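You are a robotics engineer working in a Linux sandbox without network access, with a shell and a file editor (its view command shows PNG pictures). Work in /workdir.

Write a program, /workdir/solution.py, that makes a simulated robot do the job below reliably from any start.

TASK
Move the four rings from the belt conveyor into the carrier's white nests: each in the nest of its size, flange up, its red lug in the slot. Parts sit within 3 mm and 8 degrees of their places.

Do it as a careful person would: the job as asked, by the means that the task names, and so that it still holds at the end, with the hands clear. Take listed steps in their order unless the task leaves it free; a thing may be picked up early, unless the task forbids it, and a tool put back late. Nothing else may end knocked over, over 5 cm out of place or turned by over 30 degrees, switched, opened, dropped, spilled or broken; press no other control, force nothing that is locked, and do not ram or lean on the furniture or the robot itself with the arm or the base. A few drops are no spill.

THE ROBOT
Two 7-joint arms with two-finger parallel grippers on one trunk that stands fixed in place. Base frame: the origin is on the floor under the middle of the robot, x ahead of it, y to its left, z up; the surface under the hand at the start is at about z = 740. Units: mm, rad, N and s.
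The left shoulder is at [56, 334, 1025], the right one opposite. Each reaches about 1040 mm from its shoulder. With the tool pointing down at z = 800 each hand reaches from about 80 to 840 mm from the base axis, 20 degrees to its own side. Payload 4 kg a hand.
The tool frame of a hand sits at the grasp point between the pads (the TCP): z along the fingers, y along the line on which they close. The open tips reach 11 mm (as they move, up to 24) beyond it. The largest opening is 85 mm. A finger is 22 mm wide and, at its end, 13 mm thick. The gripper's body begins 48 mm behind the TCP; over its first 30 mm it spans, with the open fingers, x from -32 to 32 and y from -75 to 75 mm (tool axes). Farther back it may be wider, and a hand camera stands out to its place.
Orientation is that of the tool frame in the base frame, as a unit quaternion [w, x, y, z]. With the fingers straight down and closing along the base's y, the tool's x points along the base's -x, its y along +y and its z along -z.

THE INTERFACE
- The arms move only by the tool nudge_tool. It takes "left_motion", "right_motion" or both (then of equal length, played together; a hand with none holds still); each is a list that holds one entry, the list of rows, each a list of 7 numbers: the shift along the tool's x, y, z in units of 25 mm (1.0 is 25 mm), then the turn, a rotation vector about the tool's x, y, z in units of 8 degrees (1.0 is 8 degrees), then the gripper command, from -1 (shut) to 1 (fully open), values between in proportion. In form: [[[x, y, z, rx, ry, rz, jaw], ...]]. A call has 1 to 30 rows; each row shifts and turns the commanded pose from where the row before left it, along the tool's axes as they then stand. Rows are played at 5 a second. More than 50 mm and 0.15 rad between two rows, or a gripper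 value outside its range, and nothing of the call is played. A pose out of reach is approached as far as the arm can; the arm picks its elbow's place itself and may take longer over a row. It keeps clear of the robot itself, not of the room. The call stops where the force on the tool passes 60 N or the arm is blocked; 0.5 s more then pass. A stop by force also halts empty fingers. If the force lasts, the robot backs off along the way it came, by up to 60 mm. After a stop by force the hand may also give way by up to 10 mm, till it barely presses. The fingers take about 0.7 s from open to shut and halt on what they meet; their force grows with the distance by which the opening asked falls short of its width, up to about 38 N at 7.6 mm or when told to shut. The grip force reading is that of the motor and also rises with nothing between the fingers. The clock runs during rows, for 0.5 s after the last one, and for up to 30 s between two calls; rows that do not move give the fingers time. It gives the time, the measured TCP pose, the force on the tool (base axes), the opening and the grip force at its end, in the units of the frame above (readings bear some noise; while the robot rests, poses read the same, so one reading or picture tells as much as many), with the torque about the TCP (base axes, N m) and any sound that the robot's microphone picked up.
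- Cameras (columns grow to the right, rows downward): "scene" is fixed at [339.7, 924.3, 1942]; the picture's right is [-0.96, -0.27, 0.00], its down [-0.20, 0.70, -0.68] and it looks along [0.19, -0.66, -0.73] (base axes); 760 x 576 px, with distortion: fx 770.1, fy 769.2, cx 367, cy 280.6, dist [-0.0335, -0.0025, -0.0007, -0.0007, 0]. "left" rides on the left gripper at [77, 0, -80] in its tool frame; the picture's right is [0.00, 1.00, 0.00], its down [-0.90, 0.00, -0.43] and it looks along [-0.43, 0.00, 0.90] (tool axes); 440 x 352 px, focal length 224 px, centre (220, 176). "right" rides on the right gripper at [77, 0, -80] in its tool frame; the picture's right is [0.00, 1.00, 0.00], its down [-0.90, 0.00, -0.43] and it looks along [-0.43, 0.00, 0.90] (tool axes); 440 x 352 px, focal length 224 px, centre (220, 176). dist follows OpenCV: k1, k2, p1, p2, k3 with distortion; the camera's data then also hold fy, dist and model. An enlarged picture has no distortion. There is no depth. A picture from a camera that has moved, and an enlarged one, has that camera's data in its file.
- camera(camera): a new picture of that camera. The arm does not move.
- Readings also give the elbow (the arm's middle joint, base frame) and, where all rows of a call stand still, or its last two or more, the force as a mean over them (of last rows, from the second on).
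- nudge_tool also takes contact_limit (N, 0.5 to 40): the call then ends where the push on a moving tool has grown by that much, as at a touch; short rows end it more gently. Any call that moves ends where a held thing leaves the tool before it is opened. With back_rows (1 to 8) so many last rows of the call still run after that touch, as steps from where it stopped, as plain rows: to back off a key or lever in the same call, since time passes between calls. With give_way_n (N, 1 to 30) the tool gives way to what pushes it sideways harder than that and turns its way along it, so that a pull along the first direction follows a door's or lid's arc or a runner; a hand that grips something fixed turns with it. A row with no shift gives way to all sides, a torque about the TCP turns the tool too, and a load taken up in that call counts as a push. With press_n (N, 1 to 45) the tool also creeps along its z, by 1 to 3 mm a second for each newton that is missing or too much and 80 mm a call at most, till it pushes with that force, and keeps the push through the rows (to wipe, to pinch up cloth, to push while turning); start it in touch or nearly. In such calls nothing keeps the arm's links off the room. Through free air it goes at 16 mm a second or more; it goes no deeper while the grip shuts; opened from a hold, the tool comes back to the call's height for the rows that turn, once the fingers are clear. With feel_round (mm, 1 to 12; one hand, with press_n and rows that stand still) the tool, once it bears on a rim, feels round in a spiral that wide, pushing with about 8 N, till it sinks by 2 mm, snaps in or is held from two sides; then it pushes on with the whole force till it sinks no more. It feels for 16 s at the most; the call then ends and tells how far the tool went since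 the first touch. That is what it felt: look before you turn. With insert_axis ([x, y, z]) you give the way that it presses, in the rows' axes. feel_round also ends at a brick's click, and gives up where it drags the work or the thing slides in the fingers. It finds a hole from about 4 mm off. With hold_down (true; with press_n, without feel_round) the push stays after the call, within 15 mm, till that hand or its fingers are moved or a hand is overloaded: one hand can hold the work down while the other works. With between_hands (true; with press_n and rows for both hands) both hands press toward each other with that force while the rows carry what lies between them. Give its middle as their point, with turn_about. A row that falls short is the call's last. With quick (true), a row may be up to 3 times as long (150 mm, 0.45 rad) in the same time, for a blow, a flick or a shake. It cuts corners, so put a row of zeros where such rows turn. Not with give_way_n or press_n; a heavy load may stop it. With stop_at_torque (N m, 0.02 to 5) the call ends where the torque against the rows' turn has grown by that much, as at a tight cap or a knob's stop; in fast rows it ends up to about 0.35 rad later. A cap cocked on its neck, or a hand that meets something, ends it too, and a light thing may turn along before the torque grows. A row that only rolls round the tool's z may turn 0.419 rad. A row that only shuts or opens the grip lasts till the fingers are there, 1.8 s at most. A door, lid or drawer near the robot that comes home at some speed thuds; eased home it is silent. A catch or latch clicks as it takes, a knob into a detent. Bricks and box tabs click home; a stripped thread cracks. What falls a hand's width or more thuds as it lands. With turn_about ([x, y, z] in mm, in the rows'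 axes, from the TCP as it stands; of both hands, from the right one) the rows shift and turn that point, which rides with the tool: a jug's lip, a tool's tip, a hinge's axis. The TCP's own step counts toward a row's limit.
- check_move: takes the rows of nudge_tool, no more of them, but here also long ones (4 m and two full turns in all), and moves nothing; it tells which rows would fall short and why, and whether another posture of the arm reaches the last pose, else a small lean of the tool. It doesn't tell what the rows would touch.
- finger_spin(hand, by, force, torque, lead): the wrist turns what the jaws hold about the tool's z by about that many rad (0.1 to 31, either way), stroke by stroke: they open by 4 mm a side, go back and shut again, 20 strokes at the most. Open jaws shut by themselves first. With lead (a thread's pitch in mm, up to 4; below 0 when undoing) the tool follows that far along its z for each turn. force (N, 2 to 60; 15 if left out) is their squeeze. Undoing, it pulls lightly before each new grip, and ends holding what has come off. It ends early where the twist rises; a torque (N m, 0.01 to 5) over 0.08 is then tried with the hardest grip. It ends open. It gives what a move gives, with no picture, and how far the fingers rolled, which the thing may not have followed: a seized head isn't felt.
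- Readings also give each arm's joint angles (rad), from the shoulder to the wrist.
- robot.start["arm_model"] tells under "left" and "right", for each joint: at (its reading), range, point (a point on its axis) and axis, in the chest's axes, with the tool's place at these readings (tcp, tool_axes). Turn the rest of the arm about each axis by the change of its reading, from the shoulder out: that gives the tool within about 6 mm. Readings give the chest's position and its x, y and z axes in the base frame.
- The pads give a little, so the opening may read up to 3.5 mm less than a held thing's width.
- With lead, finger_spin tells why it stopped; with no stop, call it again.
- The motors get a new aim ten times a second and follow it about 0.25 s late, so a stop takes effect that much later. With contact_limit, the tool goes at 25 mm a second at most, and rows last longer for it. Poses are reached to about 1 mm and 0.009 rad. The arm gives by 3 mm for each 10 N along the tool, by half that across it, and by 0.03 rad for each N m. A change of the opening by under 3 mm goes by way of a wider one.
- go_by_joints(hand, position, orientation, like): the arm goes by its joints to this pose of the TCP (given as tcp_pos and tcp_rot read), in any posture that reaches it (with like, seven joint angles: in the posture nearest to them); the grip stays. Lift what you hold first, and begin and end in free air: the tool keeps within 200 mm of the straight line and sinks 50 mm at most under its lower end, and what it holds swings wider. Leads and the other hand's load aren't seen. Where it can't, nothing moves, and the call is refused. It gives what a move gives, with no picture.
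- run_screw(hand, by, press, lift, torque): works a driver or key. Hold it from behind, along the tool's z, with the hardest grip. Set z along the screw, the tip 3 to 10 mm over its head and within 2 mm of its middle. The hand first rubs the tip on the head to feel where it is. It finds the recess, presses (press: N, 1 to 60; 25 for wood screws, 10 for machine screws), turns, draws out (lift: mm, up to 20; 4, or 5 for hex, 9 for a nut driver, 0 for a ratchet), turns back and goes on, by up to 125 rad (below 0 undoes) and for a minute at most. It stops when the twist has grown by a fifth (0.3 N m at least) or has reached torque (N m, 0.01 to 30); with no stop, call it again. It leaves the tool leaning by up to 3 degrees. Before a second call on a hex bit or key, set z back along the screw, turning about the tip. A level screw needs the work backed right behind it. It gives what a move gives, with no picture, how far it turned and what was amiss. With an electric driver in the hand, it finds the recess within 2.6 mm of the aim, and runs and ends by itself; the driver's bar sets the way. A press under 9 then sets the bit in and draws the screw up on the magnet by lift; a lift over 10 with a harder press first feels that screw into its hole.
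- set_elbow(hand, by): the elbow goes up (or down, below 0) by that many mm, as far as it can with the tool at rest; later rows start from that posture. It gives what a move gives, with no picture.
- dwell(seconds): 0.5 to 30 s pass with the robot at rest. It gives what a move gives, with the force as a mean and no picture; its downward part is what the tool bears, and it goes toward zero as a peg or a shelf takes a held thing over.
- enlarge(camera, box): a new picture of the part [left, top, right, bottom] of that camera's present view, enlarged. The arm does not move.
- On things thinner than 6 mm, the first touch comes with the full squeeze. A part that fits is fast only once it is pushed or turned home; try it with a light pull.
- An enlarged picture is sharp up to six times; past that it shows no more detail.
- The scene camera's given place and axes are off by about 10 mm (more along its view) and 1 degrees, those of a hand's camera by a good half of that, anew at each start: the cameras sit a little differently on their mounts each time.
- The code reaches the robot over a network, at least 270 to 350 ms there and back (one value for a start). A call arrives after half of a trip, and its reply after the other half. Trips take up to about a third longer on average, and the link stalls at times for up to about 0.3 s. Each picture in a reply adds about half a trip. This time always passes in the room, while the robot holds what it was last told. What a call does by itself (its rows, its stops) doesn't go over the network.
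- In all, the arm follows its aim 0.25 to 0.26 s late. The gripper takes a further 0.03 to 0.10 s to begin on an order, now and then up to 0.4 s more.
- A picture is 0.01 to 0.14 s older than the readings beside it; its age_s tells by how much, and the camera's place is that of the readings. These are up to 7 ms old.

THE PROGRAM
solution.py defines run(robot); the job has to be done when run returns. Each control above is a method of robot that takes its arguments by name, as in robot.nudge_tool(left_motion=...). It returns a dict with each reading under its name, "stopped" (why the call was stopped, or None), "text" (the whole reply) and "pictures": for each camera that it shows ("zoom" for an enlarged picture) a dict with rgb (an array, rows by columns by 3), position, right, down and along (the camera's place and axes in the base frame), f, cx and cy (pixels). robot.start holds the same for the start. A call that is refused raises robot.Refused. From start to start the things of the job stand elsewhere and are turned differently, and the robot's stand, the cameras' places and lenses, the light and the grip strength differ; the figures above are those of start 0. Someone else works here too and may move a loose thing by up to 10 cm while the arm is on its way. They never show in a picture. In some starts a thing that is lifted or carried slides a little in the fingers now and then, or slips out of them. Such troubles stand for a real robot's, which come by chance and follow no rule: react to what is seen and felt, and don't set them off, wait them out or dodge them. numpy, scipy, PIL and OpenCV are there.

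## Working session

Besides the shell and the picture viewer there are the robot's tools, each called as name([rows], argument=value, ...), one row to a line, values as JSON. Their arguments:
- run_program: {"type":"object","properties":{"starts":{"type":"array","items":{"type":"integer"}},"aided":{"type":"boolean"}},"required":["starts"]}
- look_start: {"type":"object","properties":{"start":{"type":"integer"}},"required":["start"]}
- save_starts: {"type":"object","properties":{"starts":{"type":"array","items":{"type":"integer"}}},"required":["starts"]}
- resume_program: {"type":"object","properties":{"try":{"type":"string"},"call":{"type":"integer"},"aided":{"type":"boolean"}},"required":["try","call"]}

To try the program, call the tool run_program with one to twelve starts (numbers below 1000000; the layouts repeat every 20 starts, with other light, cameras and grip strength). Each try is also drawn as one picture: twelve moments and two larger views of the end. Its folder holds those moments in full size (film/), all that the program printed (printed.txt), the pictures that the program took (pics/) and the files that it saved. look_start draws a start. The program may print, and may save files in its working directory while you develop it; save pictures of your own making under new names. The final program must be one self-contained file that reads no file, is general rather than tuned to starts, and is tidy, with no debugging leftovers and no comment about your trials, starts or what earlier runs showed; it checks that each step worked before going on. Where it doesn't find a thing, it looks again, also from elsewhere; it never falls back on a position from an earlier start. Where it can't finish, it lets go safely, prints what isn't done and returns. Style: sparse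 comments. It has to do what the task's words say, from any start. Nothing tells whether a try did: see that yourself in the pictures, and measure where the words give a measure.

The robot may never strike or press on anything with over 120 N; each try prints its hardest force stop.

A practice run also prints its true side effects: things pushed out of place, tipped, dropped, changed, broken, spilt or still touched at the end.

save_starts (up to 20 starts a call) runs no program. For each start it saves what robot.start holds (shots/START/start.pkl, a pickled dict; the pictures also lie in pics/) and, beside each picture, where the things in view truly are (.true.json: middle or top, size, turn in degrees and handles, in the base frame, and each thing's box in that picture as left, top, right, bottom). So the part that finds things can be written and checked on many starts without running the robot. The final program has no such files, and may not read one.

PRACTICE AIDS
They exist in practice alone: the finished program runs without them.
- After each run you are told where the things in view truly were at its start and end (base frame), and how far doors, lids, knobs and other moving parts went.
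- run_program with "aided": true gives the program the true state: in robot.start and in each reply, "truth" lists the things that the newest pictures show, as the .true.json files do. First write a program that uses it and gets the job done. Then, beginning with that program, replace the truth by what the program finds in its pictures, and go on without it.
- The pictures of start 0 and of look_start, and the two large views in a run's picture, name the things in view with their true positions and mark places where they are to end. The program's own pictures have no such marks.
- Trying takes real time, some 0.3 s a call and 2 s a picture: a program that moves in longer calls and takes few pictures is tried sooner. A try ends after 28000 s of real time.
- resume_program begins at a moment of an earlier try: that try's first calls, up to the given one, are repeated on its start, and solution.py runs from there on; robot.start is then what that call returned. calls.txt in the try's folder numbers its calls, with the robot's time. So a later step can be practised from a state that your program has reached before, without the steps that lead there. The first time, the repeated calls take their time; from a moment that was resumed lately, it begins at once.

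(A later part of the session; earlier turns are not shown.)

```bash
cd /workdir/dev; cat p2_arm.py
```

```text
def consensus(poses):
    """The pose that most of the others agree with."""
    return min(poses, key=lambda a: sum(min(apart(a, b) / 20 + angle_between(a, b) / 0.2, 2) for b in poses))


def calibrate(sightings, nests):
    """Adjust the camera's mount and the nests to edges seen from several turns of the wrist.

    sightings is a list of (view, {size: Fit}). Returns the mount's correction and the nests.
    """
    sizes = sorted({size for _, fits in sightings for size in fits})
    spread = np.r_[4, 4, 4, 0.008, 0.008, 0.008, np.tile([20, 20, 0.3], len(sizes)),
                   np.tile([0.9, 0.9, 0.9, 0.002, 0.002, 0.002], len(sightings))]

    def unpack(x):
        x = x * spread
        moves = x[6:6 + 3 * len(sizes)].reshape(-1, 3)
        placed = {size: upright(*(nests[size][:2, 3] + move[:2]), NEST_TOP, yaw_of(nests[size]) + move[2])
                  for size, move in zip(sizes, moves)}
        return step_pose(x[:6]), placed, x[6 + 3 * len(sizes):].reshape(-1, 6)

    def errors(x):
        correction, placed, slips = unpack(x)
        out = [x]
        for (view, fits), slip in zip(sightings, slips):
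            camera = view.tool @ step_pose(slip) @ inv(view.tool) @ view.pose @ correction
            for size, fit in fits.items():
                pixels = view.project(apply(placed[size], fit.points), camera)
                out.append(((pixels - fit.pixels) * fit.normals).sum(1) / 0.7)
        return np.concatenate(out)

    result = least_squares(errors, np.zeros(len(spread)))
    if np.sqrt(np.mean(result.fun ** 2)) > 0.8 or abs(result.x).max() > 4.5:
        return None
    return unpack(result.x)[:2]


# ---------------------------------------------------------------- arms

class Setback(Exception):
    """A step didn't work out."""


OPEN = 85.0
HEADROOM = BELT + RING_HEIGHT + 20

Posture = namedtuple("Posture", "spare twist bend roll")


def heading(tool):
    return yaw_of(tool @ DOWN)


def lean_of(tool):
    return Rotation.from_matrix((tool @ DOWN @ turn(z=-heading(tool)))[:3, :3]).as_rotvec()


def glide(a, b, pace, swing=None, via=(), loaded=True):
    """Tool poses from a to b, at most pace mm apart, turning by swing about the vertical.

    A loaded tool's lean swings along, which keeps the load level.
    """
    swing = wrap(heading(b) - heading(a)) if swing is None else swing
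    way, lean, along = np.array([a[:3, 3], *via, b[:3, 3]]), lean_of(a), swing * loaded
    run = np.r_[0, np.cumsum(np.linalg.norm(np.diff(way, axis=0), axis=1) + 1e-6)]
    change = apply(turn(z=-along), lean_of(b)) - lean
    count = int(np.ceil(max(run[-1] / pace, (abs(swing) + np.linalg.norm(change)) / 0.14, 1)))
    return [upright(*(np.interp(t * run[-1], run, w) for w in way.T), t * along) @ turn(*(lean + t * change))
            @ turn(z=heading(a) + t * (swing - along)) @ DOWN for t in np.arange(1, count + 1) / count]


@functools.lru_cache(maxsize=None)
def hand_points(*widths):
    """Points on the outside of the fingers, the hand, its camera and the wrist, in the tool frame."""
    points = [corners((-32, 0, 32), np.linspace(-75, 75, 7), [-48]),
              corners((60, 80, 100), (-16, 16), (-74, -112)), corners((-58,), (-20, 20), (-80, -125)),
              corners((55, 85), (-48, 0, 48), (-140,)), corners((-45, 0, 45), (-45, 45), (-130, -220, -310))]
    for width, side in itertools.product(widths, (-1, 1)):
        half, tip = width / 2, tip_reach(width)
        points.append(corners(np.linspace(-11, 11, 5), side * (half + np.array([0, 6.5, 13])), [tip]))
        points.append(corners((-11, 0, 11), side * (half + np.array([0, 13])), (tip - 8, tip - 16)))
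        points.append(corners((-13, 0, 13), [side * (half + 18)], [tip - 25]))
        points.append(corners((-17, 0, 17), [side * (half + 30)], [tip - 42]))
    return np.vstack(points)


class Arm:
    def __init__(self, robot, side):
        self.robot, self.side = robot, side
        model = robot.start["arm_model"][side]
        joints = np.array(model["point"])
        self.shoulder = joints[1] + robot.start["chest position"]
        self.upper, self.fore = np.linalg.norm(joints[3] - joints[1]), np.linalg.norm(joints[5] - joints[3])
        self.hand = np.linalg.norm(model["tcp"] - joints[5])
        self.roll_sense = -np.sign(np.dot(model["axis"][6], model["tool_axes"][2]))
        self.outward = np.sign(self.shoulder[1])
        self.lens, self.mount = robot.start["pictures"][side], MOUNT
        self.rest = self.rolled(self.shoulder + [340, 250 * self.outward, -40], -0.5 * self.outward)
        self.opening, self.tangled = OPEN, False
        self.hold = None  # the tool's pose in the frame of the ring that it holds
        self.pose = np.eye(4)
        self.read(robot.start, trust=1)

    def read(self, reply, trust):
        pose = shift(*reply[self.side + "_tcp_pos"])
        pose[:3, :3] = Rotation.from_quat(np.roll(reply[self.side + "_tcp_rot"], -1)).as_matrix()
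        self.width = reply[self.side + "_width"]
        self.joints = reply[self.side + "_joint angles"]
        self.wrist_roll = self.roll_sense * self.joints[6]
        self.blend(pose, trust)

    def blend(self, reading, trust):
        """Readings are noisy, so they only pull at the reckoned pose, unless that is plainly off."""
        step = step_between(self.pose, reading)
        lost = np.linalg.norm(step[:3]) > 7 or np.linalg.norm(step[3:]) > 0.03
        self.pose = reading if lost else self.pose @ step_pose(trust * step)

    def posture(self, poses):
        """With the elbow up: the reach to spare and the wrist's three angles."""
        tool = poses[..., :3, 2]
        span = poses[..., :3, 3] - self.hand * tool - self.shoulder
        length, line = np.linalg.norm(span, axis=-1, keepdims=True), unit(span)
        up = unit([0, 0, 1] - line[..., 2:] * line)
        foot = (self.upper ** 2 - self.fore ** 2 + length ** 2) / (2 * length)
        forearm = unit(span - foot * line - np.sqrt(np.maximum(self.upper ** 2 - foot ** 2, 0)) * up)
        side = np.cross(up, line)
        x, y, z = np.einsum("...i,...ij->j...", forearm, poses[..., :3, :3])
        return Posture(np.minimum(self.upper + self.fore - length, length - 265)[..., 0],
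                       np.arctan2((tool * side).sum(-1), (tool * np.cross(side, forearm)).sum(-1)),
                       np.arccos(np.clip(z, -1, 1)), np.arctan2(y, x))

    def strain(self, poses):
        """A cost for each pose that grows toward the arm's limits and is inf beyond them."""
        spare, *angles = self.posture(poses)
        twist, bend, roll, lean = abs(np.array([*angles, np.pi - tilt_of(poses)])) / DEG
        over = np.maximum([(45 - spare) / 6, (roll - 135) / 8, (bend - 100) / 3, (25 - bend) / 3, (lean - 45) / 4], 0)
        fits = (spare > 12) & (twist < 115) & (bend > 8) & (bend < 114) & (roll < 162) & (lean < 73)
        return np.where(fits, over.sum(0) + lean / 6, np.inf)

    def swing(self, a, b, roll=0.0):
        """The turn from a to b that keeps the wrist's roll inside its range."""
        rolls = np.unwrap(self.posture(np.array([a] + glide(a, b, 60, loaded=False))).roll)
        end = roll + wrap(rolls[0] - roll) + rolls[-1] - rolls[0]
        return wrap(heading(b) - heading(a)) + wrap(end) - end

    def rolled(self, place, roll):
        """The tool pointing down at place, with the wrist at this roll."""
        return upright(*place, np.arctan2(*(place - self.shoulder)[1::-1]) + roll) @ DOWN

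    def rows(self, poses):
        steps = [step_between(a, b) for a, b in zip([self.pose] + poses, poses)]
        jaw = float(np.clip(2 * self.opening / OPEN - 1, -1, 1))
        return {self.side + "_motion": [[[*(s[:3] / 25).tolist(), *(s[3:] / (8 * DEG)).tolist(), jaw]
                                         for s in steps]]}

    def can_follow(self, poses):
        thinned = poses[::-1][::1 + len(poses) // 30][::-1]
        return "fall short" not in self.robot.check_move(**self.rows(thinned))["text"]

    def follow(self, poses, **options):
        """Move through the poses. Returns whether a touch ended the move."""
        lags = 0
        while poses:
            part, poses = poses[:30], poses[30:]
            reply = self.robot.nudge_tool(**self.rows(part), **options)
            stopped, beyond = reply["stopped"] or "", any("out of reach" in key for key in reply)
            self.pose = part[-1]
            self.read(reply, trust=1 if stopped or beyond else 0.35)
            if self.hold is not None and ("left the tool" in stopped or self.width < 20):
                self.hold = None
                raise Setback("it slipped out of the fingers")
            if stopped and "left the tool" not in stopped:
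                if options:
                    return True
                raise Setback(f"the {self.side} hand met something")
            misses = [np.linalg.norm(step_between(self.pose, pose) * [1, 1, 1, 150, 150, 150]) for pose in part]
            if misses[-1] > 8:
                lags += 1
                if lags > 2:
                    self.tangled = True
                    raise Setback(f"the {self.side} hand doesn't get there")
                nearest = int(np.argmin(misses))
                poses = glide(self.pose, part[nearest], 15) + part[nearest + 1:] + poses
        return False

    def line(self, goal, pace=20.0, **options):
        return self.follow(glide(self.pose, goal, pace), **options)

    def untangle(self):
        """Bring the joints back to their usual posture, high over the table."""
        with contextlib.suppress(Setback):
            self.line(at_height(self.pose, max(self.pose[2, 3], HEADROOM + 130)), pace=25)
        self.tangled = False
        orientation = np.roll(Rotation.from_matrix(self.rest[:3, :3]).as_quat(), 1)
        usual = self.robot.start["arm_model"][self.side]["at"]
        with contextlib.suppress(self.robot.Refused):
            self.read(self.robot.go_by_joints(hand=self.side, position=self.rest[:3, 3].tolist(),
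                                              orientation=orientation.tolist(), like=[*usual[:6], 0]), trust=1)

    def travel(self, goal):
        """Go to goal with the empty hand, above all that stands on the belt and the carrier."""
        if self.tangled or self.joints[5] < 0 or max(abs(self.joints[2]), abs(self.joints[4])) > 2.4:
            self.untangle()
        cruise = HEADROOM - min((hand_points(30.0) @ pose[2, :3]).min() for pose in (self.pose, goal))
        start, end = (at_height(pose, max(pose[2, 3], cruise)) for pose in (self.pose, goal))
        poses = glide(self.pose, start, 25) if self.pose[2, 3] < cruise - 3 else []
        poses += glide(start, end, 40, self.swing(start, end, self.wrist_roll), loaded=False)
        self.follow(poses + (glide(end, goal, 20) if goal[2, 3] < cruise - 1 else []))

    def park(self):
        if apart(self.pose, self.rest) > 20:
            self.travel(self.rest)

    def set_opening(self, opening):
        self.opening, self.hold = opening, None
        self.follow([self.pose] * 2)

    def view_of(self, picture):
        camera = shift(*picture["position"])
        axes = np.array([picture["right"], picture["down"], picture["along"]]).T
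        camera[:3, :3] = Rotation.from_matrix(axes).as_matrix()
        self.blend(camera @ inv(MOUNT), 0.3)
        return View(picture, self.pose, self.mount, self.width)

    def look(self):
        return self.view_of(self.robot.camera(camera=self.side)["pictures"][self.side])

    def zoom(self, places, radius):
        """An enlarged view that holds a ball of this radius round each place."""
        local = apply(inv(self.pose @ self.mount), np.atleast_2d(places))
        depth = np.maximum(local[:, 2:], 40)
        pixels = self.lens["f"] * local[:, :2] / depth + [self.lens["cx"], self.lens["cy"]]
        margin = self.lens["f"] * radius / depth * np.sqrt(1 + (local[:, :2] / depth) ** 2)
        low, high = (pixels - margin).min(0), (pixels + margin).max(0)
        frame = np.array(np.shape(self.lens["rgb"])[1::-1])
        half = frame * np.clip(((high - low) / frame).max(), 1 / 5, 1) / 2
        middle = np.clip((low + high) / 2, half, frame - half)
        box = [int(round(v)) for v in (*(middle - half), *(middle + half))]
        return self.view_of(self.robot.enlarge(camera=self.side, box=box)["pictures"]["zoom"])


# ---------------------------------------------------------------- grips and obstacles

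Grip = namedtuple("Grip", "cost hold width opening")
Block = namedtuple("Block", "top half radius hole", defaults=((0, 0), 0, 0))


@functools.lru_cache(maxsize=None)
def grips_of(size):
    """Grips across the flange, the body or the foot, and from end to end. hold: the tool in the ring's frame."""
    ring, grips = RINGS[size], []
    leans = [*range(-30, 31, 6), *range(42, 115, 12), *range(-42, -115, -12)]
    kinds = [(abs(lean) / 40, -FLANGE / 2, turn(y=lean * DEG), ring.radius) for lean in leans]
    kinds += [(3, -20, turn(y=side * lean * DEG), ring.body) for lean in range(66, 115, 12) for side in (-1, 1)]
    kinds += [(2, 2 - RING_HEIGHT, turn(y=lean * DEG), ring.body) for lean in range(72, 289, 12)]
    kinds += [(3, -RING_HEIGHT / 2, turn(x=side * np.pi / 2), RING_HEIGHT / 2) for side in (-1, 1)]
    for angle, (cost, z, attitude, half) in itertools.product(np.arange(-180, 180, 15) * DEG, kinds):
        across = abs(attitude[1, 1]) > 0.5
        lug = across * max(ring.lug * abs(np.sin(angle)) + ring.lug_half * abs(np.cos(angle)) - half, 0)
        cost += across * (3 * abs(np.sin(angle)) + 5 * (np.cos(angle) < 0) + 8 * (abs(np.sin(angle)) > 0.8))
        pivot = upright(0, 0, z, angle) @ DOWN @ attitude
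        for depth, gap in itertools.product((17, 13, 8, 4), (8, 4)):
            grips.append(Grip(cost + (17 - depth) * 0.8 + (8 - gap) / 2, pivot @ shift(z=depth - tip_reach(2 * half)),
                              2 * half, round(2 * (half + lug + gap))))
    return grips


@functools.lru_cache(maxsize=None)
def ring_points(size):
    """Points round a ring's body and flange and on its lug, in its frame."""
    ring, a = RINGS[size], np.arange(0, 360, 15) * DEG
    rims = [np.c_[r * np.cos(a), r * np.sin(a), np.full(len(a), z)] for r, z in (
        (ring.body, -RING_HEIGHT), (ring.body, -RING_HEIGHT / 2), (ring.radius, -FLANGE), (ring.radius, 0))]
    return np.vstack(rims + [corners([ring.lug], (-ring.lug_half, ring.lug_half), (0, -RING_HEIGHT))])


def ring_blocks(size, pose):
    ring, points = RINGS[size], apply(pose, ring_points(size))
    if tilt_of(pose) < 5 * DEG:
        return [Block(pose, radius=ring.radius), Block(pose @ shift(x=ring.radius), (3.5, 3.5))]
    frame = upright(0, 0, points[:, 2].max(), np.arctan2(pose[1, 2], pose[0, 2]))
    low, high = (f(apply(inv(frame), points)[:, :2], axis=0) for f in (np.min, np.max))
    return [Block(frame @ shift(*(low + high) / 2), (high - low) / 2 - 8, 8)]


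class Terrain:
    """What stands on the table, as upright boxes with rounded corners and perhaps a round hole."""

    def __init__(self, blocks):
        tops, self.half, self.radius, self.hole = map(np.array, zip(*blocks))
        self.middle, self.top = tops[:, 0, 3] + 1j * tops[:, 1, 3], tops[:, 2, 3]
        self.facing = np.exp(-1j * yaw_of(tops))

    def beside(self, points):
        """The level distance of each point from each block; below zero inside it."""
        local = (points[..., :1] + 1j * points[..., 1:2] - self.middle) * self.facing
        x, y = abs(local.real) - self.half[:, 0], abs(local.imag) - self.half[:, 1]
        outside = np.hypot(np.maximum(x, 0), np.maximum(y, 0)) + np.minimum(np.maximum(x, y), 0) - self.radius
        return np.where(self.hole > 0, np.maximum(outside, self.hole - abs(local)), outside)

    def ground(self, points, margin=0.0):
        """The greatest height within margin of each point."""
        return np.where(self.beside(points) < margin, self.top, TABLE).max(-1)

    def clearance(self, points):
        gaps = np.hypot(np.maximum(self.beside(points), 0), np.maximum(points[..., 2:] - self.top, 0))
        return min(gaps.min(), points[..., 2].min() - TABLE)

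    def bears(self, points, slack):
        """Whether a body with these points neither floats nor sinks in by more than slack."""
        return ((points[:, 2] - self.ground(points, -0.7 * slack)).min() > -slack
                and (points[:, 2] - self.ground(points, 4)).min() < slack)
```

```bash
cd /workdir/dev; sed -n 1,480p p3_job.py
```

```text
# ---------------------------------------------------------------- the job

Plan = namedtuple("Plan", "arm grip tool")

# Where a held ring may go, the best first: into its nest, or onto a free spot at one of these tilts.
SEAT, STAND, LIE = (), (0, 12 * DEG), (84 * DEG, 100 * DEG)
CLEAR, LIKELY = 0.74, 0.55  # the quality of a fit that stands alone, and of one that bears out an earlier one
TRIES = 30


class Job:
    def __init__(self, robot):
        self.troubles = Setback, robot.Refused
        self.arms = [Arm(robot, side) for side in ("left", "right")]
        self.nests, self.rings, self.last_seen = {}, {}, {}
        self.belt, self.belt_half, self.barrier = None, None, None
        self.spurned, self.tries = [], [0] * 4
        self.chance = np.random.default_rng(0)

    def use(self, arm):
        """One arm works while the other waits at its side."""
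        for other in self.arms:
            if other is not arm:
                other.park()
        self.arm = arm
        return arm

    def nearest_arm(self, place):
        return min(self.arms, key=lambda arm: np.linalg.norm(arm.shoulder[:2] - place[:2]))

    def look_down(self, place, height=BELT + 260, arm=None):
        """Bring a hand's camera above place, or as near as it gets with place in view, and take a picture."""
        arm, options = self.use(arm or self.nearest_arm(place)), []
        outward = unit((place - arm.shoulder) * [1, 1, 0])
        for lean, offset in itertools.product((30, 20, 10, 0), range(-300, 161, 20)):
            attitude = DOWN @ turn(y=lean * DEG)
            camera = np.r_[place[:2], height] + offset * outward
            pose = shift(*(camera - apply(attitude, MOUNT[:3, 3]))) @ attitude
            askew = unit(apply(inv(pose @ MOUNT), np.r_[place[:2], BELT - 20]))[1] + 0.1
            options.append((arm.strain(pose) + abs(offset) / 8 + 25 * abs(askew), pose))
        arm.opening = OPEN
        arm.travel(min(options, key=lambda option: option[0])[1])
        return arm.look()

    def look_near(self, place, height):
        """Look down at place, past the conveyor's side if it lies low, and never twice from the same spot."""
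        x, y, z = apply(inv(self.belt), place) + self.chance.uniform(-12, 12, 3) * [1, 1, 0]
        return self.look_down(apply(self.belt, [min(x - 20, -75) if z < 0 and x < 0 else x - 20, y, 0]), height)

    @staticmethod
    def sweep(near):
        """Camera places that cover the table within reach, the nearest first."""
        places = corners((380, 520, 660), (-450, -150, 150, 450), [BELT])
        return sorted(places, key=lambda place: np.linalg.norm((place[:2] - near[:2]) * [2, 1]))

    # ---- what is where

    @property
    def carrier(self):
        """The carrier's frame: y along the row of nests, x away from the robot."""
        places = np.array([pose[:2, 3] for pose in self.nests.values()])
        across = np.linalg.svd(places - places.mean(0))[2][1]
        return upright(*places.mean(0), PLATE, np.arctan(across[1] / across[0]))

    def seat(self, size):
        return self.nests[size] @ shift(z=RING_HEIGHT - NEST_HEIGHT)

    def seated(self, size):
        if size not in self.rings:
            return False
        seat, pose = self.seat(size), self.rings[size]
        return apart(seat, pose) < 5.5 and abs(pose[2, 3] - seat[2, 3]) < 5 and angle_between(seat, pose) < 7 * DEG

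    def blocked(self, size):
        return self.terrain(size).ground(self.nests[size][:3, 3], RINGS[size].radius + 4) > NEST_TOP + 1

    def terrain(self, without, rings=True):
        """Everything on the table but one ring, or but all rings."""
        length = self.belt_half + 15
        boxes = [((0, 0, 0), (59, length)), ((-48, 0, 3), (11, length)), ((50, 0, 3), (11, length))]
        if self.barrier is not None:
            y, end = self.barrier, np.sign(self.barrier)
            boxes += [((0, y + 34.5 * end, 22), (60, 7)), ((-46, y, 25), (7, 12)), ((52, y, 30), (11, 13)),
                      ((90, y - 50 * end, 12), (30, 80))]
        if without not in self.rings or apply(inv(self.belt), self.rings[without][:3, 3])[0] < 60:
            behind = ((105, 45), (130, 96), (160, 165), (200, 300))  # room left for what stands behind the belt
            boxes += [((x + 100, 0, z), (100, length)) for x, z in behind]
        blocks = [Block(self.belt @ shift(*top), half) for top, half in boxes] + [Block(self.carrier, (55, 210))]
        blocks += [Block(pose, radius=NESTS[size].radius, hole=NESTS[size].bore) for size, pose in self.nests.items()]
        for size, pose in self.rings.items():
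            blocks += ring_blocks(size, pose) if rings and size != without else []
        return Terrain(blocks)

    def note(self, size, pose):
        for other, place in list(self.rings.items()):
            if np.linalg.norm(apply(place, MIDDLE) - apply(pose, MIDDLE)) < 25:
                self.forget(other)
        self.rings[size] = pose

    def forget(self, size):
        self.last_seen[size] = self.rings.pop(size)[:3, 3]

    def explain(self, view, without):
        for size, pose in self.nests.items():
            view.explain(NESTS[size], pose)
        for size, pose in self.rings.items():
            if size != without:
                view.explain(RINGS[size], pose)
        return view

    def close_up(self, size, middle, *places):
        """An enlarged view of a ring at middle, and of these places. The conveyor may hide part of the ring."""
        view = self.explain(self.arm.zoom([middle, *places], RINGS[size].radius + 20), size)
        x, y, z = apply(inv(self.belt), middle)
        if x < -59 and z < -15:
            view.cover(apply(self.belt, corners((-59, -10), (y - 60, y + 60), [3])))
        return view

    # ---- finding things

    def find_nests(self):
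        first = [arm.view_of(arm.lens) for arm in self.arms]
        found = []
        for count, view in enumerate(itertools.chain(first, map(self.look_down, self.sweep(np.array([500, 0]))))):
            found += spot_nests(view).items()
            self.nests = {size: fit.pose for size, fit in distinct(found, lambda fit: fit.quality).items()}
            if count > 0 and len(self.nests) == 4:
                return
        raise Setback("the carrier's four nests weren't found")

    def calibrate_camera(self, arm):
        self.use(arm)
        for height in (150, 180, 130, 165):
            sense, sightings = np.sign(arm.wrist_roll) or 1, []
            for roll in (125, 15, -95):
                arm.travel(arm.rolled(self.carrier[:3, 3] + [0, 25 * arm.outward, height], sense * roll * DEG))
                view = arm.look()
                sightings.append((view, spot_nests(view)))
            nests = {size: consensus([pose] + [fits[size].pose for _, fits in sightings if size in fits])
                     for size, pose in self.nests.items()}
            sightings = [(view, {size: fit for size, fit in fits.items() if apart(fit.pose, nests[size]) < 35
                                 and angle_between(fit.pose, nests[size]) < 12 * DEG}) for view, fits in sightings]
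            sightings = [(view, fits) for view, fits in sightings if len(fits) > 1]
            result = calibrate(sightings, nests) if len(sightings) > 1 else None
            if result:
                arm.mount = arm.mount @ result[0]
                self.nests.update(result[1])
                return
        raise Setback(f"the {arm.side} camera's views of the nests don't agree")

    def take_in(self, view):
        """Note the rings that stand on the belt, with a close look at each that is new or has moved."""
        def on_belt(place, within):
            return self.belt is None or abs(apply(inv(self.belt), place)[0]) < within

        for cap in cap_spots(view):
            known = [view.project(apply(pose, RINGS[size].cap)) for size, pose in self.rings.items()]
            if on_belt(cap, 75) and all(np.linalg.norm(view.project(cap) - k) > 8 * view.scale(cap) for k in known):
                for size, fit in spot_rings(self.arm.zoom(cap, 60)).items():
                    if on_belt(fit.pose[:3, 3], 45):
                        self.note(size, upright(*fit.pose[:2, 3], BELT + RING_HEIGHT, yaw_of(fit.pose)))

    def survey(self):
        """Find the carrier, true up both cameras on it, and find the conveyor and the rings."""
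        self.find_nests()
        views = []
        for arm in self.arms:
            self.calibrate_camera(arm)
            for y in (110, 330):
                views.append(self.look_down(apply(self.carrier, [100, y * arm.outward, 0]), arm=arm))
                self.take_in(views[-1])
        for place in self.sweep(np.array([700, 0])):
            found = spot_belt(views, self.carrier)
            if found:
                self.belt, self.belt_half = found
                self.barrier = spot_barrier(views, self.belt)
                return
            views.append(self.look_down(place))
        raise Setback("the conveyor wasn't found")

    def examine(self, size, middle, guess=None):
        """The best Fit, in a close-up, of a ring that rests near middle in any attitude; or None."""
        view = self.close_up(size, middle)
        terrain, slack = self.terrain(size), 4 + np.linalg.norm(middle - view.eye) / 40
        fit = locate(view, size, middle, lambda pose: terrain.bears(apply(pose, ring_points(size)[:-4]), slack), guess)
        return fit and fit._replace(pose=level(view, size, fit.pose))

    def confirm(self, size, guess):
        """Note a ring that is at or near guess, or else forget it. Returns whether it is there."""
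        fit = self.examine(size, apply(guess, MIDDLE), guess)
        if fit and fit.quality > (LIKELY if alike(fit.pose, guess) else CLEAR):
            self.note(size, fit.pose)
        elif size in self.rings:
            self.forget(size)
        return size in self.rings

    def hunt(self, view, size, near):
        """The best Fit of a ring in any attitude among the likeliest places in a wide picture, or None."""
        terrain = self.terrain(size)
        spots = apply(self.belt, corners(np.arange(-320, 110, 60), np.arange(-600, 601, 60), [0]))
        spots = np.vstack([spots] + [pose[:3, 3] for pose in self.rings.values()])
        spots[:, 2] = terrain.ground(spots) + 21
        spots = spots[view.shows(view.project(spots)) & (np.linalg.norm(spots - view.eye, axis=1) < 400)]
        self.explain(view, size)
        found = [(merit, apply(pose, MIDDLE)) for spot in spots for merit, pose in scan(view, size, spot, 33)]
        found.sort(key=lambda item: np.linalg.norm(item[1][:2] - near[:2]) / 4000 - item[0])
        fits, tried = [], []
        for merit, middle in found:
            if merit > 0.2 and len(tried) < 5 and all(np.linalg.norm(middle - other) > 20 for other in tried):
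                tried.append(middle)
                fits += filter(None, [self.examine(size, middle)])
                if fits and fits[-1].quality > CLEAR:
                    return fits[-1]
        return max(fits, key=merit_of, default=None)

    def search(self, size):
        """Look for a ring where it was last seen, then all over the table."""
        near = self.last_seen.get(size, self.belt[:3, 3])
        beside = apply(self.belt, [-60, apply(inv(self.belt), near)[1], -50])
        for place in [beside, near] + self.sweep(near):
            view = self.look_near(place, BELT + 240)
            self.take_in(view)
            for other, pose in list(self.rings.items()):
                shown = view.shows(view.project(apply(pose, ring_points(other)))).all()
                if place is beside and other != size and shown and np.linalg.norm(pose[:2, 3] - near[:2]) < 150:
                    self.confirm(other, pose)
            fit = None if size in self.rings else self.hunt(view, size, near)
            if fit and fit.quality > CLEAR:
                self.note(size, fit.pose)
            elif fit and fit.quality > LIKELY - 0.05:
                self.look_near(fit.pose[:3, 3], BELT + 160)
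                self.confirm(size, fit.pose)
            if size in self.rings:
                return
        self.tries[size] += TRIES // 3
        raise Setback("it isn't to be seen")

    @staticmethod
    def see_held(view, size, hold):
        """The pose of a ring between the fingers, where it may have slid or pivoted; None if unclear."""
        def between(pose):
            middle = apply(inv(view.tool) @ pose, MIDDLE)
            skew = (inv(view.tool) @ pose)[1, 2] - inv(hold)[1, 2]
            return abs(middle[1]) < 11 and np.linalg.norm(middle) < 50 and abs(skew) < 0.45

        fit = fit_ring(view, RINGS[size], view.tool @ inv(hold))
        if fit.quality < 0.8:
            moved = [view.tool @ shift(x, 0, z) @ turn(y=angle * DEG) @ inv(hold)
                     for x in (-6, 0, 6) for z in range(0, 21, 4) for angle in range(-90, 91, 10)]
            fit = max(fit, best_fit(view, RINGS[size], moved, LOOSE, 12), key=merit_of)
        fit = locate(view, size, apply(fit.pose, MIDDLE), between, fit.pose)
        return fit.pose if fit and fit.quality > LIKELY else None

    # ---- planning

    def free_spots(self, size, terrain):
        """Level places with room round them, on the belt and on the table beyond the carrier's ends."""
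        along = np.arange(70 - self.belt_half, self.belt_half - 70, 40)
        spots = np.vstack([apply(self.belt, corners([0], along, [0])),
                           apply(at_height(self.carrier, TABLE), corners([10], (-300, -265, 265, 300), [0]))])
        return spots[terrain.ground(spots, RINGS[size].radius + 24) < spots[:, 2] + 4]

    def destinations(self, arm, size, hold, start, stage, terrain):
        """(cost, tool pose) for each way to put the held ring down at this stage, the cheapest first."""
        if stage == SEAT and self.blocked(size):
            return
        if stage == SEAT:
            tools = (self.seat(size) @ hold)[None]
            costs = np.where(tilt_of(tools @ DOWN) < 33 * DEG, arm.strain(shift(z=50) @ tools) / 2, np.inf)
        else:
            hinge, angle = unit(np.cross(hold[2, :3], [0, 0, -1])), tilt_of(hold @ DOWN)
            stands = np.array([upright(*spot, yaw * DEG) for spot in self.free_spots(size, terrain)
                               for yaw in range(0, 360, 20)]).reshape(-1, 4, 4)
            tools, costs = [], []
            for extra, tilt in enumerate(stage):
                attitude = DOWN @ turn(*hinge * (angle - tilt))
                points = apply(attitude @ inv(hold), ring_points(size))
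                tools.append(stands @ shift(*-points[:, :2].mean(0), -points[:, 2].min()) @ attitude)
                rings = tools[-1] @ inv(hold)
                awkward = 6 * np.maximum(rings[:, 0, 2], 0) if stage == LIE else apart(rings, self.nests[size]) / 60
                costs.append(4 * extra + awkward + apart(rings, start) / 40 + abs(stands[:, 2, 3] + 30 - start[2, 3]) / 20)
            tools, costs = np.concatenate(tools), np.concatenate(costs)
        costs = costs + arm.strain(tools) - 4 * np.minimum(tools[:, 2, 0], 0)
        costs += abs(arm.posture(tools).roll - arm.posture(start).roll) / 2
        hand = hand_points(2 * RINGS[size].radius, 2 * RINGS[size].radius + 12)
        for i in np.argsort(costs)[:60]:
            room = terrain.clearance(apply(shift(z=3) @ tools[i], hand)) if costs[i] < np.inf else 0
            if room > (2.5 if stage == SEAT else 8):
                yield costs[i] + 2 * max(0, 6 - room), tools[i]

    def route(self, arm, size, hold, start, goal, terrain):
        """Tool poses that carry a ring to just above goal, low and round other rings; None if out of reach."""
        ring, floors = apply(inv(hold), ring_points(size)), self.terrain(size, rings=False)
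        points = np.vstack([ring, hand_points(2 * RINGS[size].radius)])
        margin = 18 if max(tilt_of(start @ inv(hold)), tilt_of(goal @ inv(hold))) < 25 * DEG else 24
        swing, end = arm.swing(start, goal), at_height(goal, start[2, 3])
        (xa, ya, z), (xb, yb, _) = apply(inv(self.carrier), [start[:3, 3], end[:3, 3]])
        options = []
        for via in [[]] + [apply(self.carrier, [[xa, y, z], [xb, y, z]]) for y in np.linspace(ya, yb, 5)]:
            poses = np.array([start] + glide(start, end, 15, swing, via))
            swept = apply_each(poses, points)
            lifts = (terrain.ground(swept, 10) + margin - swept[..., 2]).max(1)
            steps = np.arange(len(poses))
            poses[:, 2, 3] += (lifts - 20 * np.maximum(abs(steps - steps[:, None]) - 1, 0)).max(1)
            carried, posture = apply_each(poses, ring), arm.posture(poses)
            fall = carried[..., 2].min(1) - floors.ground(carried.mean(1))
            over_rings = terrain.ground(carried).max(1) > floors.ground(carried).max(1)
            if posture.spare.min() > 10 and posture.bend.min() > 8 * DEG and abs(posture.twist).max() < 130 * DEG:
                options.append(((1 + (fall / 25) ** 2 + 6 * over_rings).sum(), list(poses), shift(z=lifts[-1]) @ end))
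        if not options:
            return None
        _, poses, last = min(options, key=lambda option: option[0])
        return glide(start, poses[0], 12) + poses[1:] + glide(poses[-1], last, 12)

    def way(self, size, hold, start, stages):
        """The best stage that the arm can reach with this hold: the stage, the tool's goal and the route."""
        arm, terrain = self.arm, self.terrain(size)
        for stage in stages:
            for _, goal in itertools.islice(self.destinations(arm, size, hold, start, stage, terrain), 0, 24, 3):
                route = self.route(arm, size, hold, start, goal, terrain)
                if route and arm.can_follow([start] + route + [goal]):
                    return stage, goal, route
        raise Setback("there is no place to take it to with this grip")

    def plan(self, size):
        """The arm and the grip that take the ring farthest toward its nest; None if no grip reaches it."""
        terrain, grips = self.terrain(size), grips_of(size)
        holds = np.array([grip.hold for grip in grips])
        tools = self.rings[size] @ holds
        costs = np.array([arm.strain(tools) + arm.strain(shift(z=50) @ tools) / 2 for arm in self.arms])
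        costs += np.array([grip.cost for grip in grips]) + 20 * abs(tools[:, 2, 1])
        middle = apply(self.rings[size], MIDDLE)
        sights = middle + np.array([0.25, 0.4, 0.55])[:, None, None] * ((tools @ MOUNT)[:, :3, 3] - middle)
        costs += 10 * (terrain.ground(sights, 5) > sights[..., 2]).any(0)
        for arm, row in zip(self.arms, costs):
            row -= 4 * ((apart(tools, arm.pose) < 15) & (angle_between(tools, arm.pose) < 12 * DEG))
            for tool in [tool for other, tool in self.spurned if other is arm]:
                row += 25 * ((apart(tools, tool) < 15) & (angle_between(tools, tool) < 20 * DEG))
        for needed, stage in itertools.product((2, 0.2), (SEAT, STAND, LIE)):
            lean = np.min([abs(tilt_of(holds @ DOWN) - tilt) for tilt in stage or [0]], 0) / DEG
            least = costs + np.where(lean < (33 if stage == SEAT else 73), lean / 6 + np.maximum(lean - 45, 0) / 4, np.inf)
            rated = []
            for a, g in zip(*np.unravel_index(np.argsort(least, None), least.shape)):
                if least[a, g] == np.inf or len(rated) >= (40 if stage == SEAT else 25):
                    break
                arm, grip = self.arms[a], grips[g]
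                room = terrain.clearance(apply(tools[g], hand_points(grip.width, grip.opening)))
                if room > needed:
                    for cost, goal in itertools.islice(self.destinations(arm, size, grip.hold, tools[g], stage, terrain), 1):
                        rated.append((costs[a, g] + cost + 2 * max(0, 6 - room), Plan(arm, grip, tools[g]), goal))
            for _, plan, goal in sorted(rated, key=lambda item: item[0]):
                if self.route(plan.arm, size, plan.grip.hold, plan.tool, goal, terrain):
                    return plan
        return None

    # ---- handling

    def above(self, size, plan, gap):
        """The plan's tool pose, raised till the finger tips are gap above the ring."""
        top = apply(self.rings[size], ring_points(size))[:, 2].max()
        return shift(z=top + gap - (plan.tool @ shift(z=tip_reach(plan.grip.opening)))[2, 3]) @ plan.tool

    def push(self, size):
        """Push a ring toward more room with the shut finger tips."""
        terrain, middle = self.terrain(size), apply(self.rings[size], MIDDLE)
        points, arm, options = apply(self.rings[size], ring_points(size)), self.nearest_arm(middle), []
        ways = [apply(turn(z=angle), [1, 0, 0]) for angle in np.arange(0, 360, 30) * DEG]
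        for way, side in itertools.product(ways, (0, np.pi)):
            start = middle - way * (((middle - points) @ way).max() + 15)
            tools = np.array([upright(*start + way * step, np.arctan2(*way[1::-1]) + side) @ DOWN for step in (0, 15, 30)])
            swept, moved = apply_each(tools, hand_points(0.0)), points + 25 * way
            tools[:, 2, 3] += max((terrain.ground(swept, 2) + 3 - swept[..., 2]).max(), tip_reach(0) - 8)
            bite = points[:, 2].max() - tools[0, 2, 3] + tip_reach(0)
            crowd = (terrain.ground(middle + 25 * way + 40 * np.array(ways)) > middle[2] - 8).mean()
            if bite > 6 and (moved[:, 2] - terrain.ground(moved)).min() > -5 and arm.strain(tools).max() < np.inf:
                options.append((30 * crowd - bite / 3 + self.chance.uniform(0, 5), tools))
        self.forget(size)
        if not options:
            raise Setback("the fingers can't get at it")
        first, _, last = min(options, key=lambda option: option[0])[1]
        self.use(arm).opening = 0
        arm.travel(shift(z=40) @ first)
        if not arm.line(first, pace=4, contact_limit=5):
            arm.line(last, pace=3, contact_limit=8)
        arm.line(shift(z=40) @ arm.pose, pace=10)

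    def approach(self, size):
        """Bring a hand over the ring and look again. Returns the plan, or None if there is nothing to grip."""
        plan = self.plan(size)
        for _ in range(6):
            if plan is None or len(self.spurned) > 4:
                self.spurned = []
                return self.push(size)
            self.spurned.append((plan.arm, plan.tool))
            self.use(plan.arm).opening = plan.grip.opening
            self.arm.travel(self.above(size, plan, 24))
            self.take_in(self.arm.look())
            if size not in self.rings or not self.confirm(size, self.rings[size]):
                raise Setback("it is no longer where it was")
            self.spurned.pop()
            if self.seated(size):
                return None
            plan = self.plan(size)
            if plan and plan.arm is self.arm and apart(plan.tool, self.arm.pose) < 12 \
                    and angle_between(plan.tool, self.arm.pose) < 17 * DEG:
                self.spurned.append((plan.arm, plan.tool))
                self.way(size, plan.grip.hold, plan.tool, (SEAT, STAND, LIE))
                return plan
        raise Setback("it keeps moving")

    def pick(self, size, plan):
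        arm, grip = plan.arm, plan.grip
        arm.opening = grip.opening
        arm.line(self.above(size, plan, 10), pace=10)
        if arm.line(plan.tool, pace=4, contact_limit=6):
            raise Setback("the fingers met something on their way down")
        middle = apply(self.rings[size], MIDDLE)
        seen = self.see_held(self.close_up(size, middle), size, inv(self.rings[size]) @ arm.pose)
        if seen is None or np.linalg.norm(apply(seen, MIDDLE) - middle) > 8:
            raise Setback("it isn't between the fingers")
        error = apply(seen, MIDDLE) - apply(arm.pose @ inv(grip.hold), MIDDLE)
        if np.hypot(*error[:2]) > 1.5:
            arm.line(shift(*error[:2]) @ arm.pose, contact_limit=6)
        arm.set_opening(0)
        if not -4.5 < arm.width - grip.width < 7:
            arm.set_opening(grip.opening)
            raise Setback("the fingers didn't close on it")
        arm.hold, self.spurned = inv(seen) @ arm.pose, []
        self.forget(size)
        arm.line(shift(z=16) @ arm.pose, pace=6)
        depth = apply(inv(arm.hold), MIDDLE)[2]
        self.gauge(size)
        if apply(inv(arm.hold), MIDDLE)[2] > depth + 7:
            arm.hold = None
            raise Setback("it slides in the fingers")

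    def gauge(self, size, *places):
        """See how the ring sits in the fingers now, in a picture that also shows these places."""
        arm = self.arm
        for _ in range(2):
            view = self.close_up(size, apply(arm.pose @ inv(arm.hold), MIDDLE), *places)
            held = self.see_held(view, size, arm.hold)
            if held is not None:
                arm.hold = inv(held) @ view.tool
                return view
            arm.line(shift(z=15) @ arm.pose, pace=6)
        raise Setback("it can't be made out between the fingers")

    def sight(self, size):
        """Gauge the held ring and find its nest in the same picture. Returns the nest's pose."""
        view = self.gauge(size, self.nests[size][:3, 3])
        view.cover(apply(view.tool @ inv(self.arm.hold), ring_points(size) * [1.06, 1.06, 1.03]))
        guesses = [self.nests[size] @ shift(x, y) for x, y in itertools.product((-3, 0, 3), repeat=2)]
        nest = best_fit(view, NESTS[size], guesses, (3, 3, 1.5, 0.005, 0.005, 0.02))
        return nest.pose if nest.quality > 0.5 and apart(nest.pose, self.nests[size]) < 7 else self.nests[size]

    def insert(self, size):
        arm, foot = self.arm, shift(z=-RING_HEIGHT)
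        for _ in range(3):
            for _ in range(4):
                nest = self.sight(size)
                error = step_between(nest @ shift(z=5), arm.pose @ inv(arm.hold) @ foot)
                if np.hypot(*error[:2]) < 0.7 and abs(error[2]) < 4 and np.linalg.norm(error[3:]) < 1.5 * DEG:
                    break
                poised = nest @ shift(z=RING_HEIGHT + 5) @ arm.hold
                if tilt_of(poised @ DOWN) > 38 * DEG or arm.line(poised, pace=5, contact_limit=8):
                    raise Setback("it can't be brought square over its nest")
            arm.line(nest @ shift(z=RING_HEIGHT - NEST_HEIGHT - 2) @ arm.hold, pace=2.5, contact_limit=14)
            self.gauge(size)
            reached = inv(nest) @ arm.pose @ inv(arm.hold) @ foot
            if reached[2, 3] < 4.5 - NEST_HEIGHT and tilt_of(reached) < 5 * DEG:
                return
            arm.line(shift(z=8 - reached[2, 3]) @ arm.pose, pace=6)
        raise Setback("it doesn't go into its nest")

    def let_go(self):
        arm = self.arm
```

```bash
cd /workdir/dev; sed -n 478,570p p3_job.py; cat harness.py; cat drop.py; cat lg.py; cat rv.py
```

```text
    def let_go(self):
        arm = self.arm
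        arm.set_opening(max(arm.width + 14, 30))
        arm.line(shift(z=50) @ arm.pose, pace=12)

    def deliver(self, size, stages):
        """Put the held ring into its nest or, failing that, down where it can be gripped anew."""
        arm = self.arm
        for last in (False, True):
            stage, goal, route = self.way(size, arm.hold, arm.pose, stages)
            arm.follow(route)
            if stage == SEAT:
                self.insert(size)
                break
            if last:
                arm.line(shift(z=-6) @ goal, pace=3, contact_limit=5)
            else:
                self.gauge(size)
        pose = arm.pose @ inv(arm.hold)
        self.last_seen[size] = pose[:3, 3]
        self.let_go()
        if not self.confirm(size, pose):
            raise Setback("it isn't where it was put down")

    def shed(self, size):
        """Lower whatever is left between the shut fingers till it touches, and let go."""
        arm = self.arm
        arm.hold, self.last_seen[size] = None, arm.pose[:3, 3]
        arm.follow([arm.pose] * 2)
        if arm.width > 2:
            arm.line(at_height(arm.pose, TABLE + 20), pace=4, contact_limit=5)
        self.let_go()

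    @contextlib.contextmanager
    def attempt(self, subject):
        try:
            yield
        except self.troubles as trouble:
            print(f"{subject}: {trouble}")

    def advance(self, size):
        """Take a ring one step toward its nest. The hand is empty afterwards, however that went."""
        subject = f"{NAMES[size]} ring"
        self.tries[size] += 1
        with self.attempt(subject):
            if size not in self.rings:
                self.search(size)
            elif plan := self.approach(size):
                self.pick(size, plan)
                self.deliver(size, (SEAT, STAND, LIE))
        if self.arm.hold is not None:
            with self.attempt(subject):
                self.gauge(size)
                self.deliver(size, (STAND, LIE))
        for _ in range(2):
            if self.arm.opening == 0:
                with self.attempt(subject):
                    self.shed(size)

    def check(self):
        """A last look at the loaded nests, two at a time."""
        sizes = sorted(self.nests, key=lambda size: self.nests[size][1, 3])
        for pair in (sizes[:2], sizes[2:]):
            self.look_down(np.mean([self.nests[size][:3, 3] for size in pair], 0) - [25, 0, 0], BELT + 170)
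            for size in filter(self.seated, pair):
                self.confirm(size, self.seat(size))

    def waiting(self):
        return [size for size in range(4) if not self.seated(size) and self.tries[size] < TRIES]

    def rank(self, size):
        """Rings go in order of size, but missing ones are found first, and stubborn or blocked ones wait."""
        return 3 * self.tries[size] // TRIES, size in self.rings, self.blocked(size), size

    def work(self):
        with self.attempt("stopped"):
            self.survey()
            while self.waiting():
                self.advance(min(self.waiting(), key=self.rank))
                if not self.waiting():
                    with self.attempt("last look"):
                        self.check()
        with self.attempt("moving clear"):
            self.arm.travel(at_height(self.arm.pose, BELT + 220))
        left = [NAMES[size] for size in range(4) if not self.seated(size)]
        print(f"Not in their nests: {', '.join(left)}." if left else "All four rings are in their nests.")


def run(robot):
    Job(robot).work()


# ---- development harness
import pickle, time, functools
np.set_printoptions(precision=2, suppress=True, linewidth=200)
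import builtins
_LOG = open('log.txt', 'w') if __name__ != 'core' else None
def _log(*a): builtins.print(*a, file=_LOG, flush=True)
def print(*a): _log('>>>', *a); builtins.print(f'[{_T[0]:.0f}]', *[str(x)[:150] for x in a])
_REC = []
_T = [0.0]
def _p(T):
    return f"({T[0,3]:.1f},{T[1,3]:.1f},{T[2,3]:.1f} yaw {yaw_of(T if T[2,2]>0 else T@DOWN)/DEG:.1f} tilt {tilt_of(T)/DEG:.1f})"
def _f(x):
    if isinstance(x, Fit): return f"q{x.quality:.2f}{_p(x.pose)}c{np.round(apply(x.pose, MIDDLE),1)}"
    if isinstance(x, Plan): return f"{x.arm.side} cost {x.grip.cost:.1f} w{x.grip.width} o{x.grip.opening} hold{_p(x.grip.hold)} tool{_p(x.tool)}"
    if isinstance(x, np.ndarray) and x.shape == (4, 4): return _p(x)
    if isinstance(x, dict): return '{' + ', '.join(f"{k}:{_f(v)}" for k, v in x.items()) + '}'
    if isinstance(x, tuple): return '(' + ', '.join(_f(v) for v in x) + ')'
    if isinstance(x, list): return '[' + ', '.join(_f(v) for v in x) + ']' if len(x) < 5 else f'[{len(x)} items]'
    if isinstance(x, (Arm, View, Job)): return ''
    if isinstance(x, float): return f'{x:.2f}'
    return str(x)
def _slim(a):
    if isinstance(a, View):
        return dict(view=1, rgb=a.rgb.astype(np.uint8), f=a.f, centre=a.centre, tool=a.tool, pose=a.pose, mask=a.mask.copy(), explained=a.explained.copy())
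    if isinstance(a, (Job, Arm)) or callable(a): return None
    if isinstance(a, Fit): return ('fit', a.pose, a.quality)
    if isinstance(a, dict): return {k: _slim(v) for k, v in a.items()}
    if isinstance(a, (tuple, list, type({}.values()))): return [_slim(v) for v in a]
    if isinstance(a, Shape): return (type(a).__name__, a.bore)
    return a
def _wrap(owner, name, record=False, enter=False):
    fn = owner[name] if isinstance(owner, dict) else getattr(owner, name, None)
    if fn is None: return
    def w(*a, **k):
        t = time.process_time()
        if enter: _log(f"[{_T[0]:.0f}] {name}...", [_f(x) for x in a[1:]])
        try:
            r = fn(*a, **k)
        except Setback as e:
            _log(f"[{_T[0]:.0f}] {name} SETBACK {e}"); raise
        tag = f' R{len(_REC)}' if record else ''
        _log(f"[{_T[0]:.0f}] {name}{tag} -> {_f(r)} ({time.process_time()-t:.1f}s)")
        if record: _REC.append((name, _T[0], _slim(a), _slim(r), _TRUTH[0]))
        return r
    if isinstance(owner, dict): owner[name] = w
    else: setattr(owner, name, w)
_TRUTH = [None]
for _n in ('spot_nests', 'spot_rings', 'spot_belt', 'spot_barrier', 'locate'):
    if _n in globals(): _wrap(globals(), _n, True)
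for _n in ('calibrate', 'level'): _wrap(globals(), _n)
for _n in ('plan', 'sight', 'confirm', 'way', 'check'): _wrap(Job, _n)
for _n in ('pick', 'insert', 'advance', 'search', 'shed', 'deliver', 'push'): _wrap(Job, _n, enter=True)
_wrap(Job, 'hunt', True)
class _Spy:
    def __init__(s, robot):
        s._r = robot; s.start = dict(robot.start); s.Refused = robot.Refused; s.n = 0
        if 'arm_model' not in s.start:
            import json
            s.start['arm_model'] = json.loads('{"left": {"at": [-0.33249, 0.42935, -0.73915, 1.61321, 0.30369, 1.21737, 2.67402], "range": [[-3.05433, 3.05433], [-2.19911, 2.19911], [-3.05433, 3.05433], [0.03491, 2.53073], [-3.05433, 3.05433], [-2.04204, 2.04204], [-3.05433, 3.05433]], "point": [[60.0, 330.0, -128.4], [58.2, 335.1, 0.0], [139.0, 369.7, 191.3], [219.6, 392.5, 384.3], [392.0, 298.7, 314.0], [480.7, 253.7, 277.4], [480.6, 253.6, 109.9]], "axis": [[0.0, 0.0, -1.0], [-0.3263, 0.9453, 0.0], [0.3935, 0.1359, 0.9092], [0.3378, 0.8985, -0.2805], [0.8375, -0.4229, -0.346], [0.4508, 0.8926, 0.0002], [0.0002, 0.0001, -1.0]], "slides": [false, false, false, false, false, false, false], "tcp": [480.6, 253.6, -32.1], "tool_axes": [[-1.0, 0.0001, -0.0002], [0.0001, 1.0, 0.0001], [0.0002, 0.0001, -1.0]]}, "right": {"at": [-0.36792, 0.31765, -1.01142, 1.51617, 0.26965, 1.4556, 2.48954], "range": [[-3.05433, 3.05433], [-2.19911, 2.19911], [-3.05433, 3.05433], [0.03491, 2.53073], [-3.05433, 3.05433], [-2.04204, 2.04204], [-3.05433, 3.05433]], "point": [[60.0, -330.0, -128.4], [58.1, -335.0, 0.0], [117.1, -364.6, 199.9], [174.8, -383.2, 401.4], [335.9, -252.6, 379.4], [419.5, -188.6, 367.4], [419.5, -188.3, 199.9]], "axis": [[0.0, 0.0, 1.0], [0.3596, 0.9331, 0.0], [-0.2914, 0.1123, -0.95], [-0.5605, 0.7847, 0.2647], [-0.7899, -0.6026, 0.1135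], [-0.6065, 0.7951, 0.0001], [-0.0011, -0.0009, 1.0]], "slides": [false, false, false, false, false, false, false], "tcp": [419.7, -188.2, 57.9], "tool_axes": [[-1.0, 0.0003, -0.0011], [0.0003, 1.0, 0.0009], [0.0011, 0.0009, -1.0]]}}')
        if 'left' not in s.start.get('pictures', {}) or 'right' not in s.start['pictures']:
            s.start['pictures'] = {c: robot.camera(camera=c)['pictures'][c] for c in ('left', 'right')}
    def __getattr__(s, name):
        def call(**k):
            r = getattr(s._r, name)(**k); s.n += 1
            if 'time' in r: _T[0] = r['time']
            if name == 'nudge_tool':
                h = 'left' if 'left_motion' in k else 'right'
                extra = {a: b for a, b in r.items() if not a.startswith(('left_', 'right_', 'chest', 'left joints', 'right joints')) and a not in ('text', 'time', 'pictures', 'truth') and b}
                _log(f"   #{s.n} {h[0]} {len(k[h+'_motion'][0])}r", r[h + '_tcp_pos'], 'F', r[h + '_contact_force'], 'w', r[h + '_width'], 'q', np.round(r[h + '_joint angles'], 1), k.get('contact_limit', ''), str(extra)[:230] if extra else '')
            elif name == 'check_move':
                if 'fall short' in r['text']: _log(f"   #{s.n}", name, r['text'][:300])
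            elif name not in ('camera', 'enlarge'): _log(f"   #{s.n}", name, r.get('time'), r.get('stopped'))
            if 'truth' in r and name in ('enlarge', 'camera'):
                _TRUTH[0] = [t for t in r['truth'] if 'ring' in t['name']]
                if name == 'enlarge': _log(f'   #{s.n} zoom', [(t['name'][:8], t['centre'], t['yaw'], t['tilt']) for t in _TRUTH[0]])
            return r
        return call
_run = run
def run(robot):
    try:
        _run(_Spy(robot))
    finally:
        pickle.dump(_REC, open('rec.pkl', 'wb'))


# ---- practice only: let go of each ring once somewhere on its way
_dropped = set()
_rng = np.random.default_rng(int(time.time() * 1000) % 100000)
_deliver = Job.deliver
def _dropping(self, size, stages):
    arm = self.arm
    if size in _dropped: return _deliver(self, size, stages)
    _dropped.add(size)
    stage, goal, route = self.way(size, arm.hold, arm.pose, stages)
    n = int(_rng.integers(3, len(route)))
    if n > 20: arm.follow(route[:n - 10]); route = route[n - 10:]; n = 10
    rows = arm.rows(route[:n + 3])
    for r in rows[arm.side + '_motion'][0][n - 1:]: r[6] = 2 * (arm.width + 12) / 85 - 1
    arm.read(arm.robot.nudge_tool(**rows), 1)
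    arm.hold = None
    arm.line(shift(z=30) @ arm.pose) if False else None
    arm.set_opening(min(arm.width, 80)); arm.line(shift(z=40) @ arm.pose)
    self.last_seen[size] = arm.pose[:3, 3] - [0, 0, 40]
    raise Setback("TEST DROP")
Job.deliver = _dropping
import sys,re,ast
# compact log viewer: lg.py run t0 t1 [m]
run=sys.argv[1]; t0=float(sys.argv[2]) if len(sys.argv)>2 else 0; t1=float(sys.argv[3]) if len(sys.argv)>3 else 1e9
moves=len(sys.argv)>4
t=0; last={}
for l in open(f'/workdir/runs/{run}/log.txt'):
    l=l.rstrip()
    m=re.match(r'\[(\d+)\]',l)
    if m: t=float(m.group(1))
    m=re.match(r'\s+#(\d+) zoom (.*)',l)
    if m:
        cur={x[0]:x[1:] for x in ast.literal_eval(m.group(2))}
        ch={k:v for k,v in cur.items() if last.get(k)!=v}; last.update(cur)
        if ch and t0<=t<=t1: print(f'   #{m.group(1)} T',' '.join(f"{k.strip()}{[int(a) for a in v[0]]}y{v[1]:.0f}t{v[2]}" for k,v in ch.items()))
        continue
    if not t0<=t<=t1: continue
    if re.match(r'\s+#\d+ [lr] ',l):
        if not moves and '{' not in l: continue
    if re.search(r'\] (level|sight|spot_nests|deliver|pick|insert|advance|shed|search) (R\d+ )?->',l) or 'SETBACK' in l: continue
    l=re.sub(r' \(\d+\.\ds\)$','',l); l=re.sub(r'\s+',' ',l)
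    if 'pick...' in l or 'deliver...' in l: l=l[:20]
    print(l[:210])
import sys,pickle,numpy as np,cv2
from core import *
def mkview(d):
    v=View.__new__(View); v.rgb=d['rgb'].astype(np.float32); v.f=d['f']; v.centre=d['centre']; v.tool=d['tool']; v.pose=d['pose']; v.eye=v.pose[:3,3]; v.tensors={}; v.mask=d['mask'].copy(); v.explained=d['explained'].copy(); return v
_c={}
def rec(run):
    if run not in _c: _c[run]=pickle.load(open(f'/workdir/runs/{run}/rec.pkl','rb'))
    return _c[run]
def draw(v,items,label='',size=(440,352)):
    im=np.ascontiguousarray(v.rgb.astype(np.uint8)[...,::-1])
    cs,_=cv2.findContours(v.mask,cv2.RETR_LIST,cv2.CHAIN_APPROX_NONE); cv2.drawContours(im,cs,-1,(255,0,255),1)
    for shape,pose,col in items:
        for p in v.project(apply(pose,shape.edges(apply(inv(pose),v.eye))[0])):
            cv2.circle(im,(int(round(p[0]*4)),int(round(p[1]*4))),4,col,-1,cv2.LINE_AA,2)
    im=cv2.resize(im,size,interpolation=cv2.INTER_AREA)
    cv2.putText(im,label,(4,16),0,0.5,(0,255,255),1,cv2.LINE_AA)
    return im
def sheet(ims,path,cols=3):
    while len(ims)%cols: ims.append(ims[0]*0)
    cv2.imwrite(path,np.vstack([np.hstack(ims[i:i+cols]) for i in range(0,len(ims),cols)]))
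if __name__=='__main__':
    ims=[]
    for a in sys.argv[1:]:
        if '_' in a: run=a; continue
        name,t,args,r,truth=rec(run)[int(a)]
        v=mkview(args[1] if name=='hunt' else args[0]); items=[]; lab=f'{run[4:]} R{a} {name}'
        if name=='locate':
            lab+=f' s{args[1]}'
            if r is not None: items=[(RINGS[args[1]],r[1],(0,255,0))]; lab+=f' q{r[2]:.2f}'
        ims.append(draw(v,items,lab))
    sheet(ims,'/tmp/rv.png')
```

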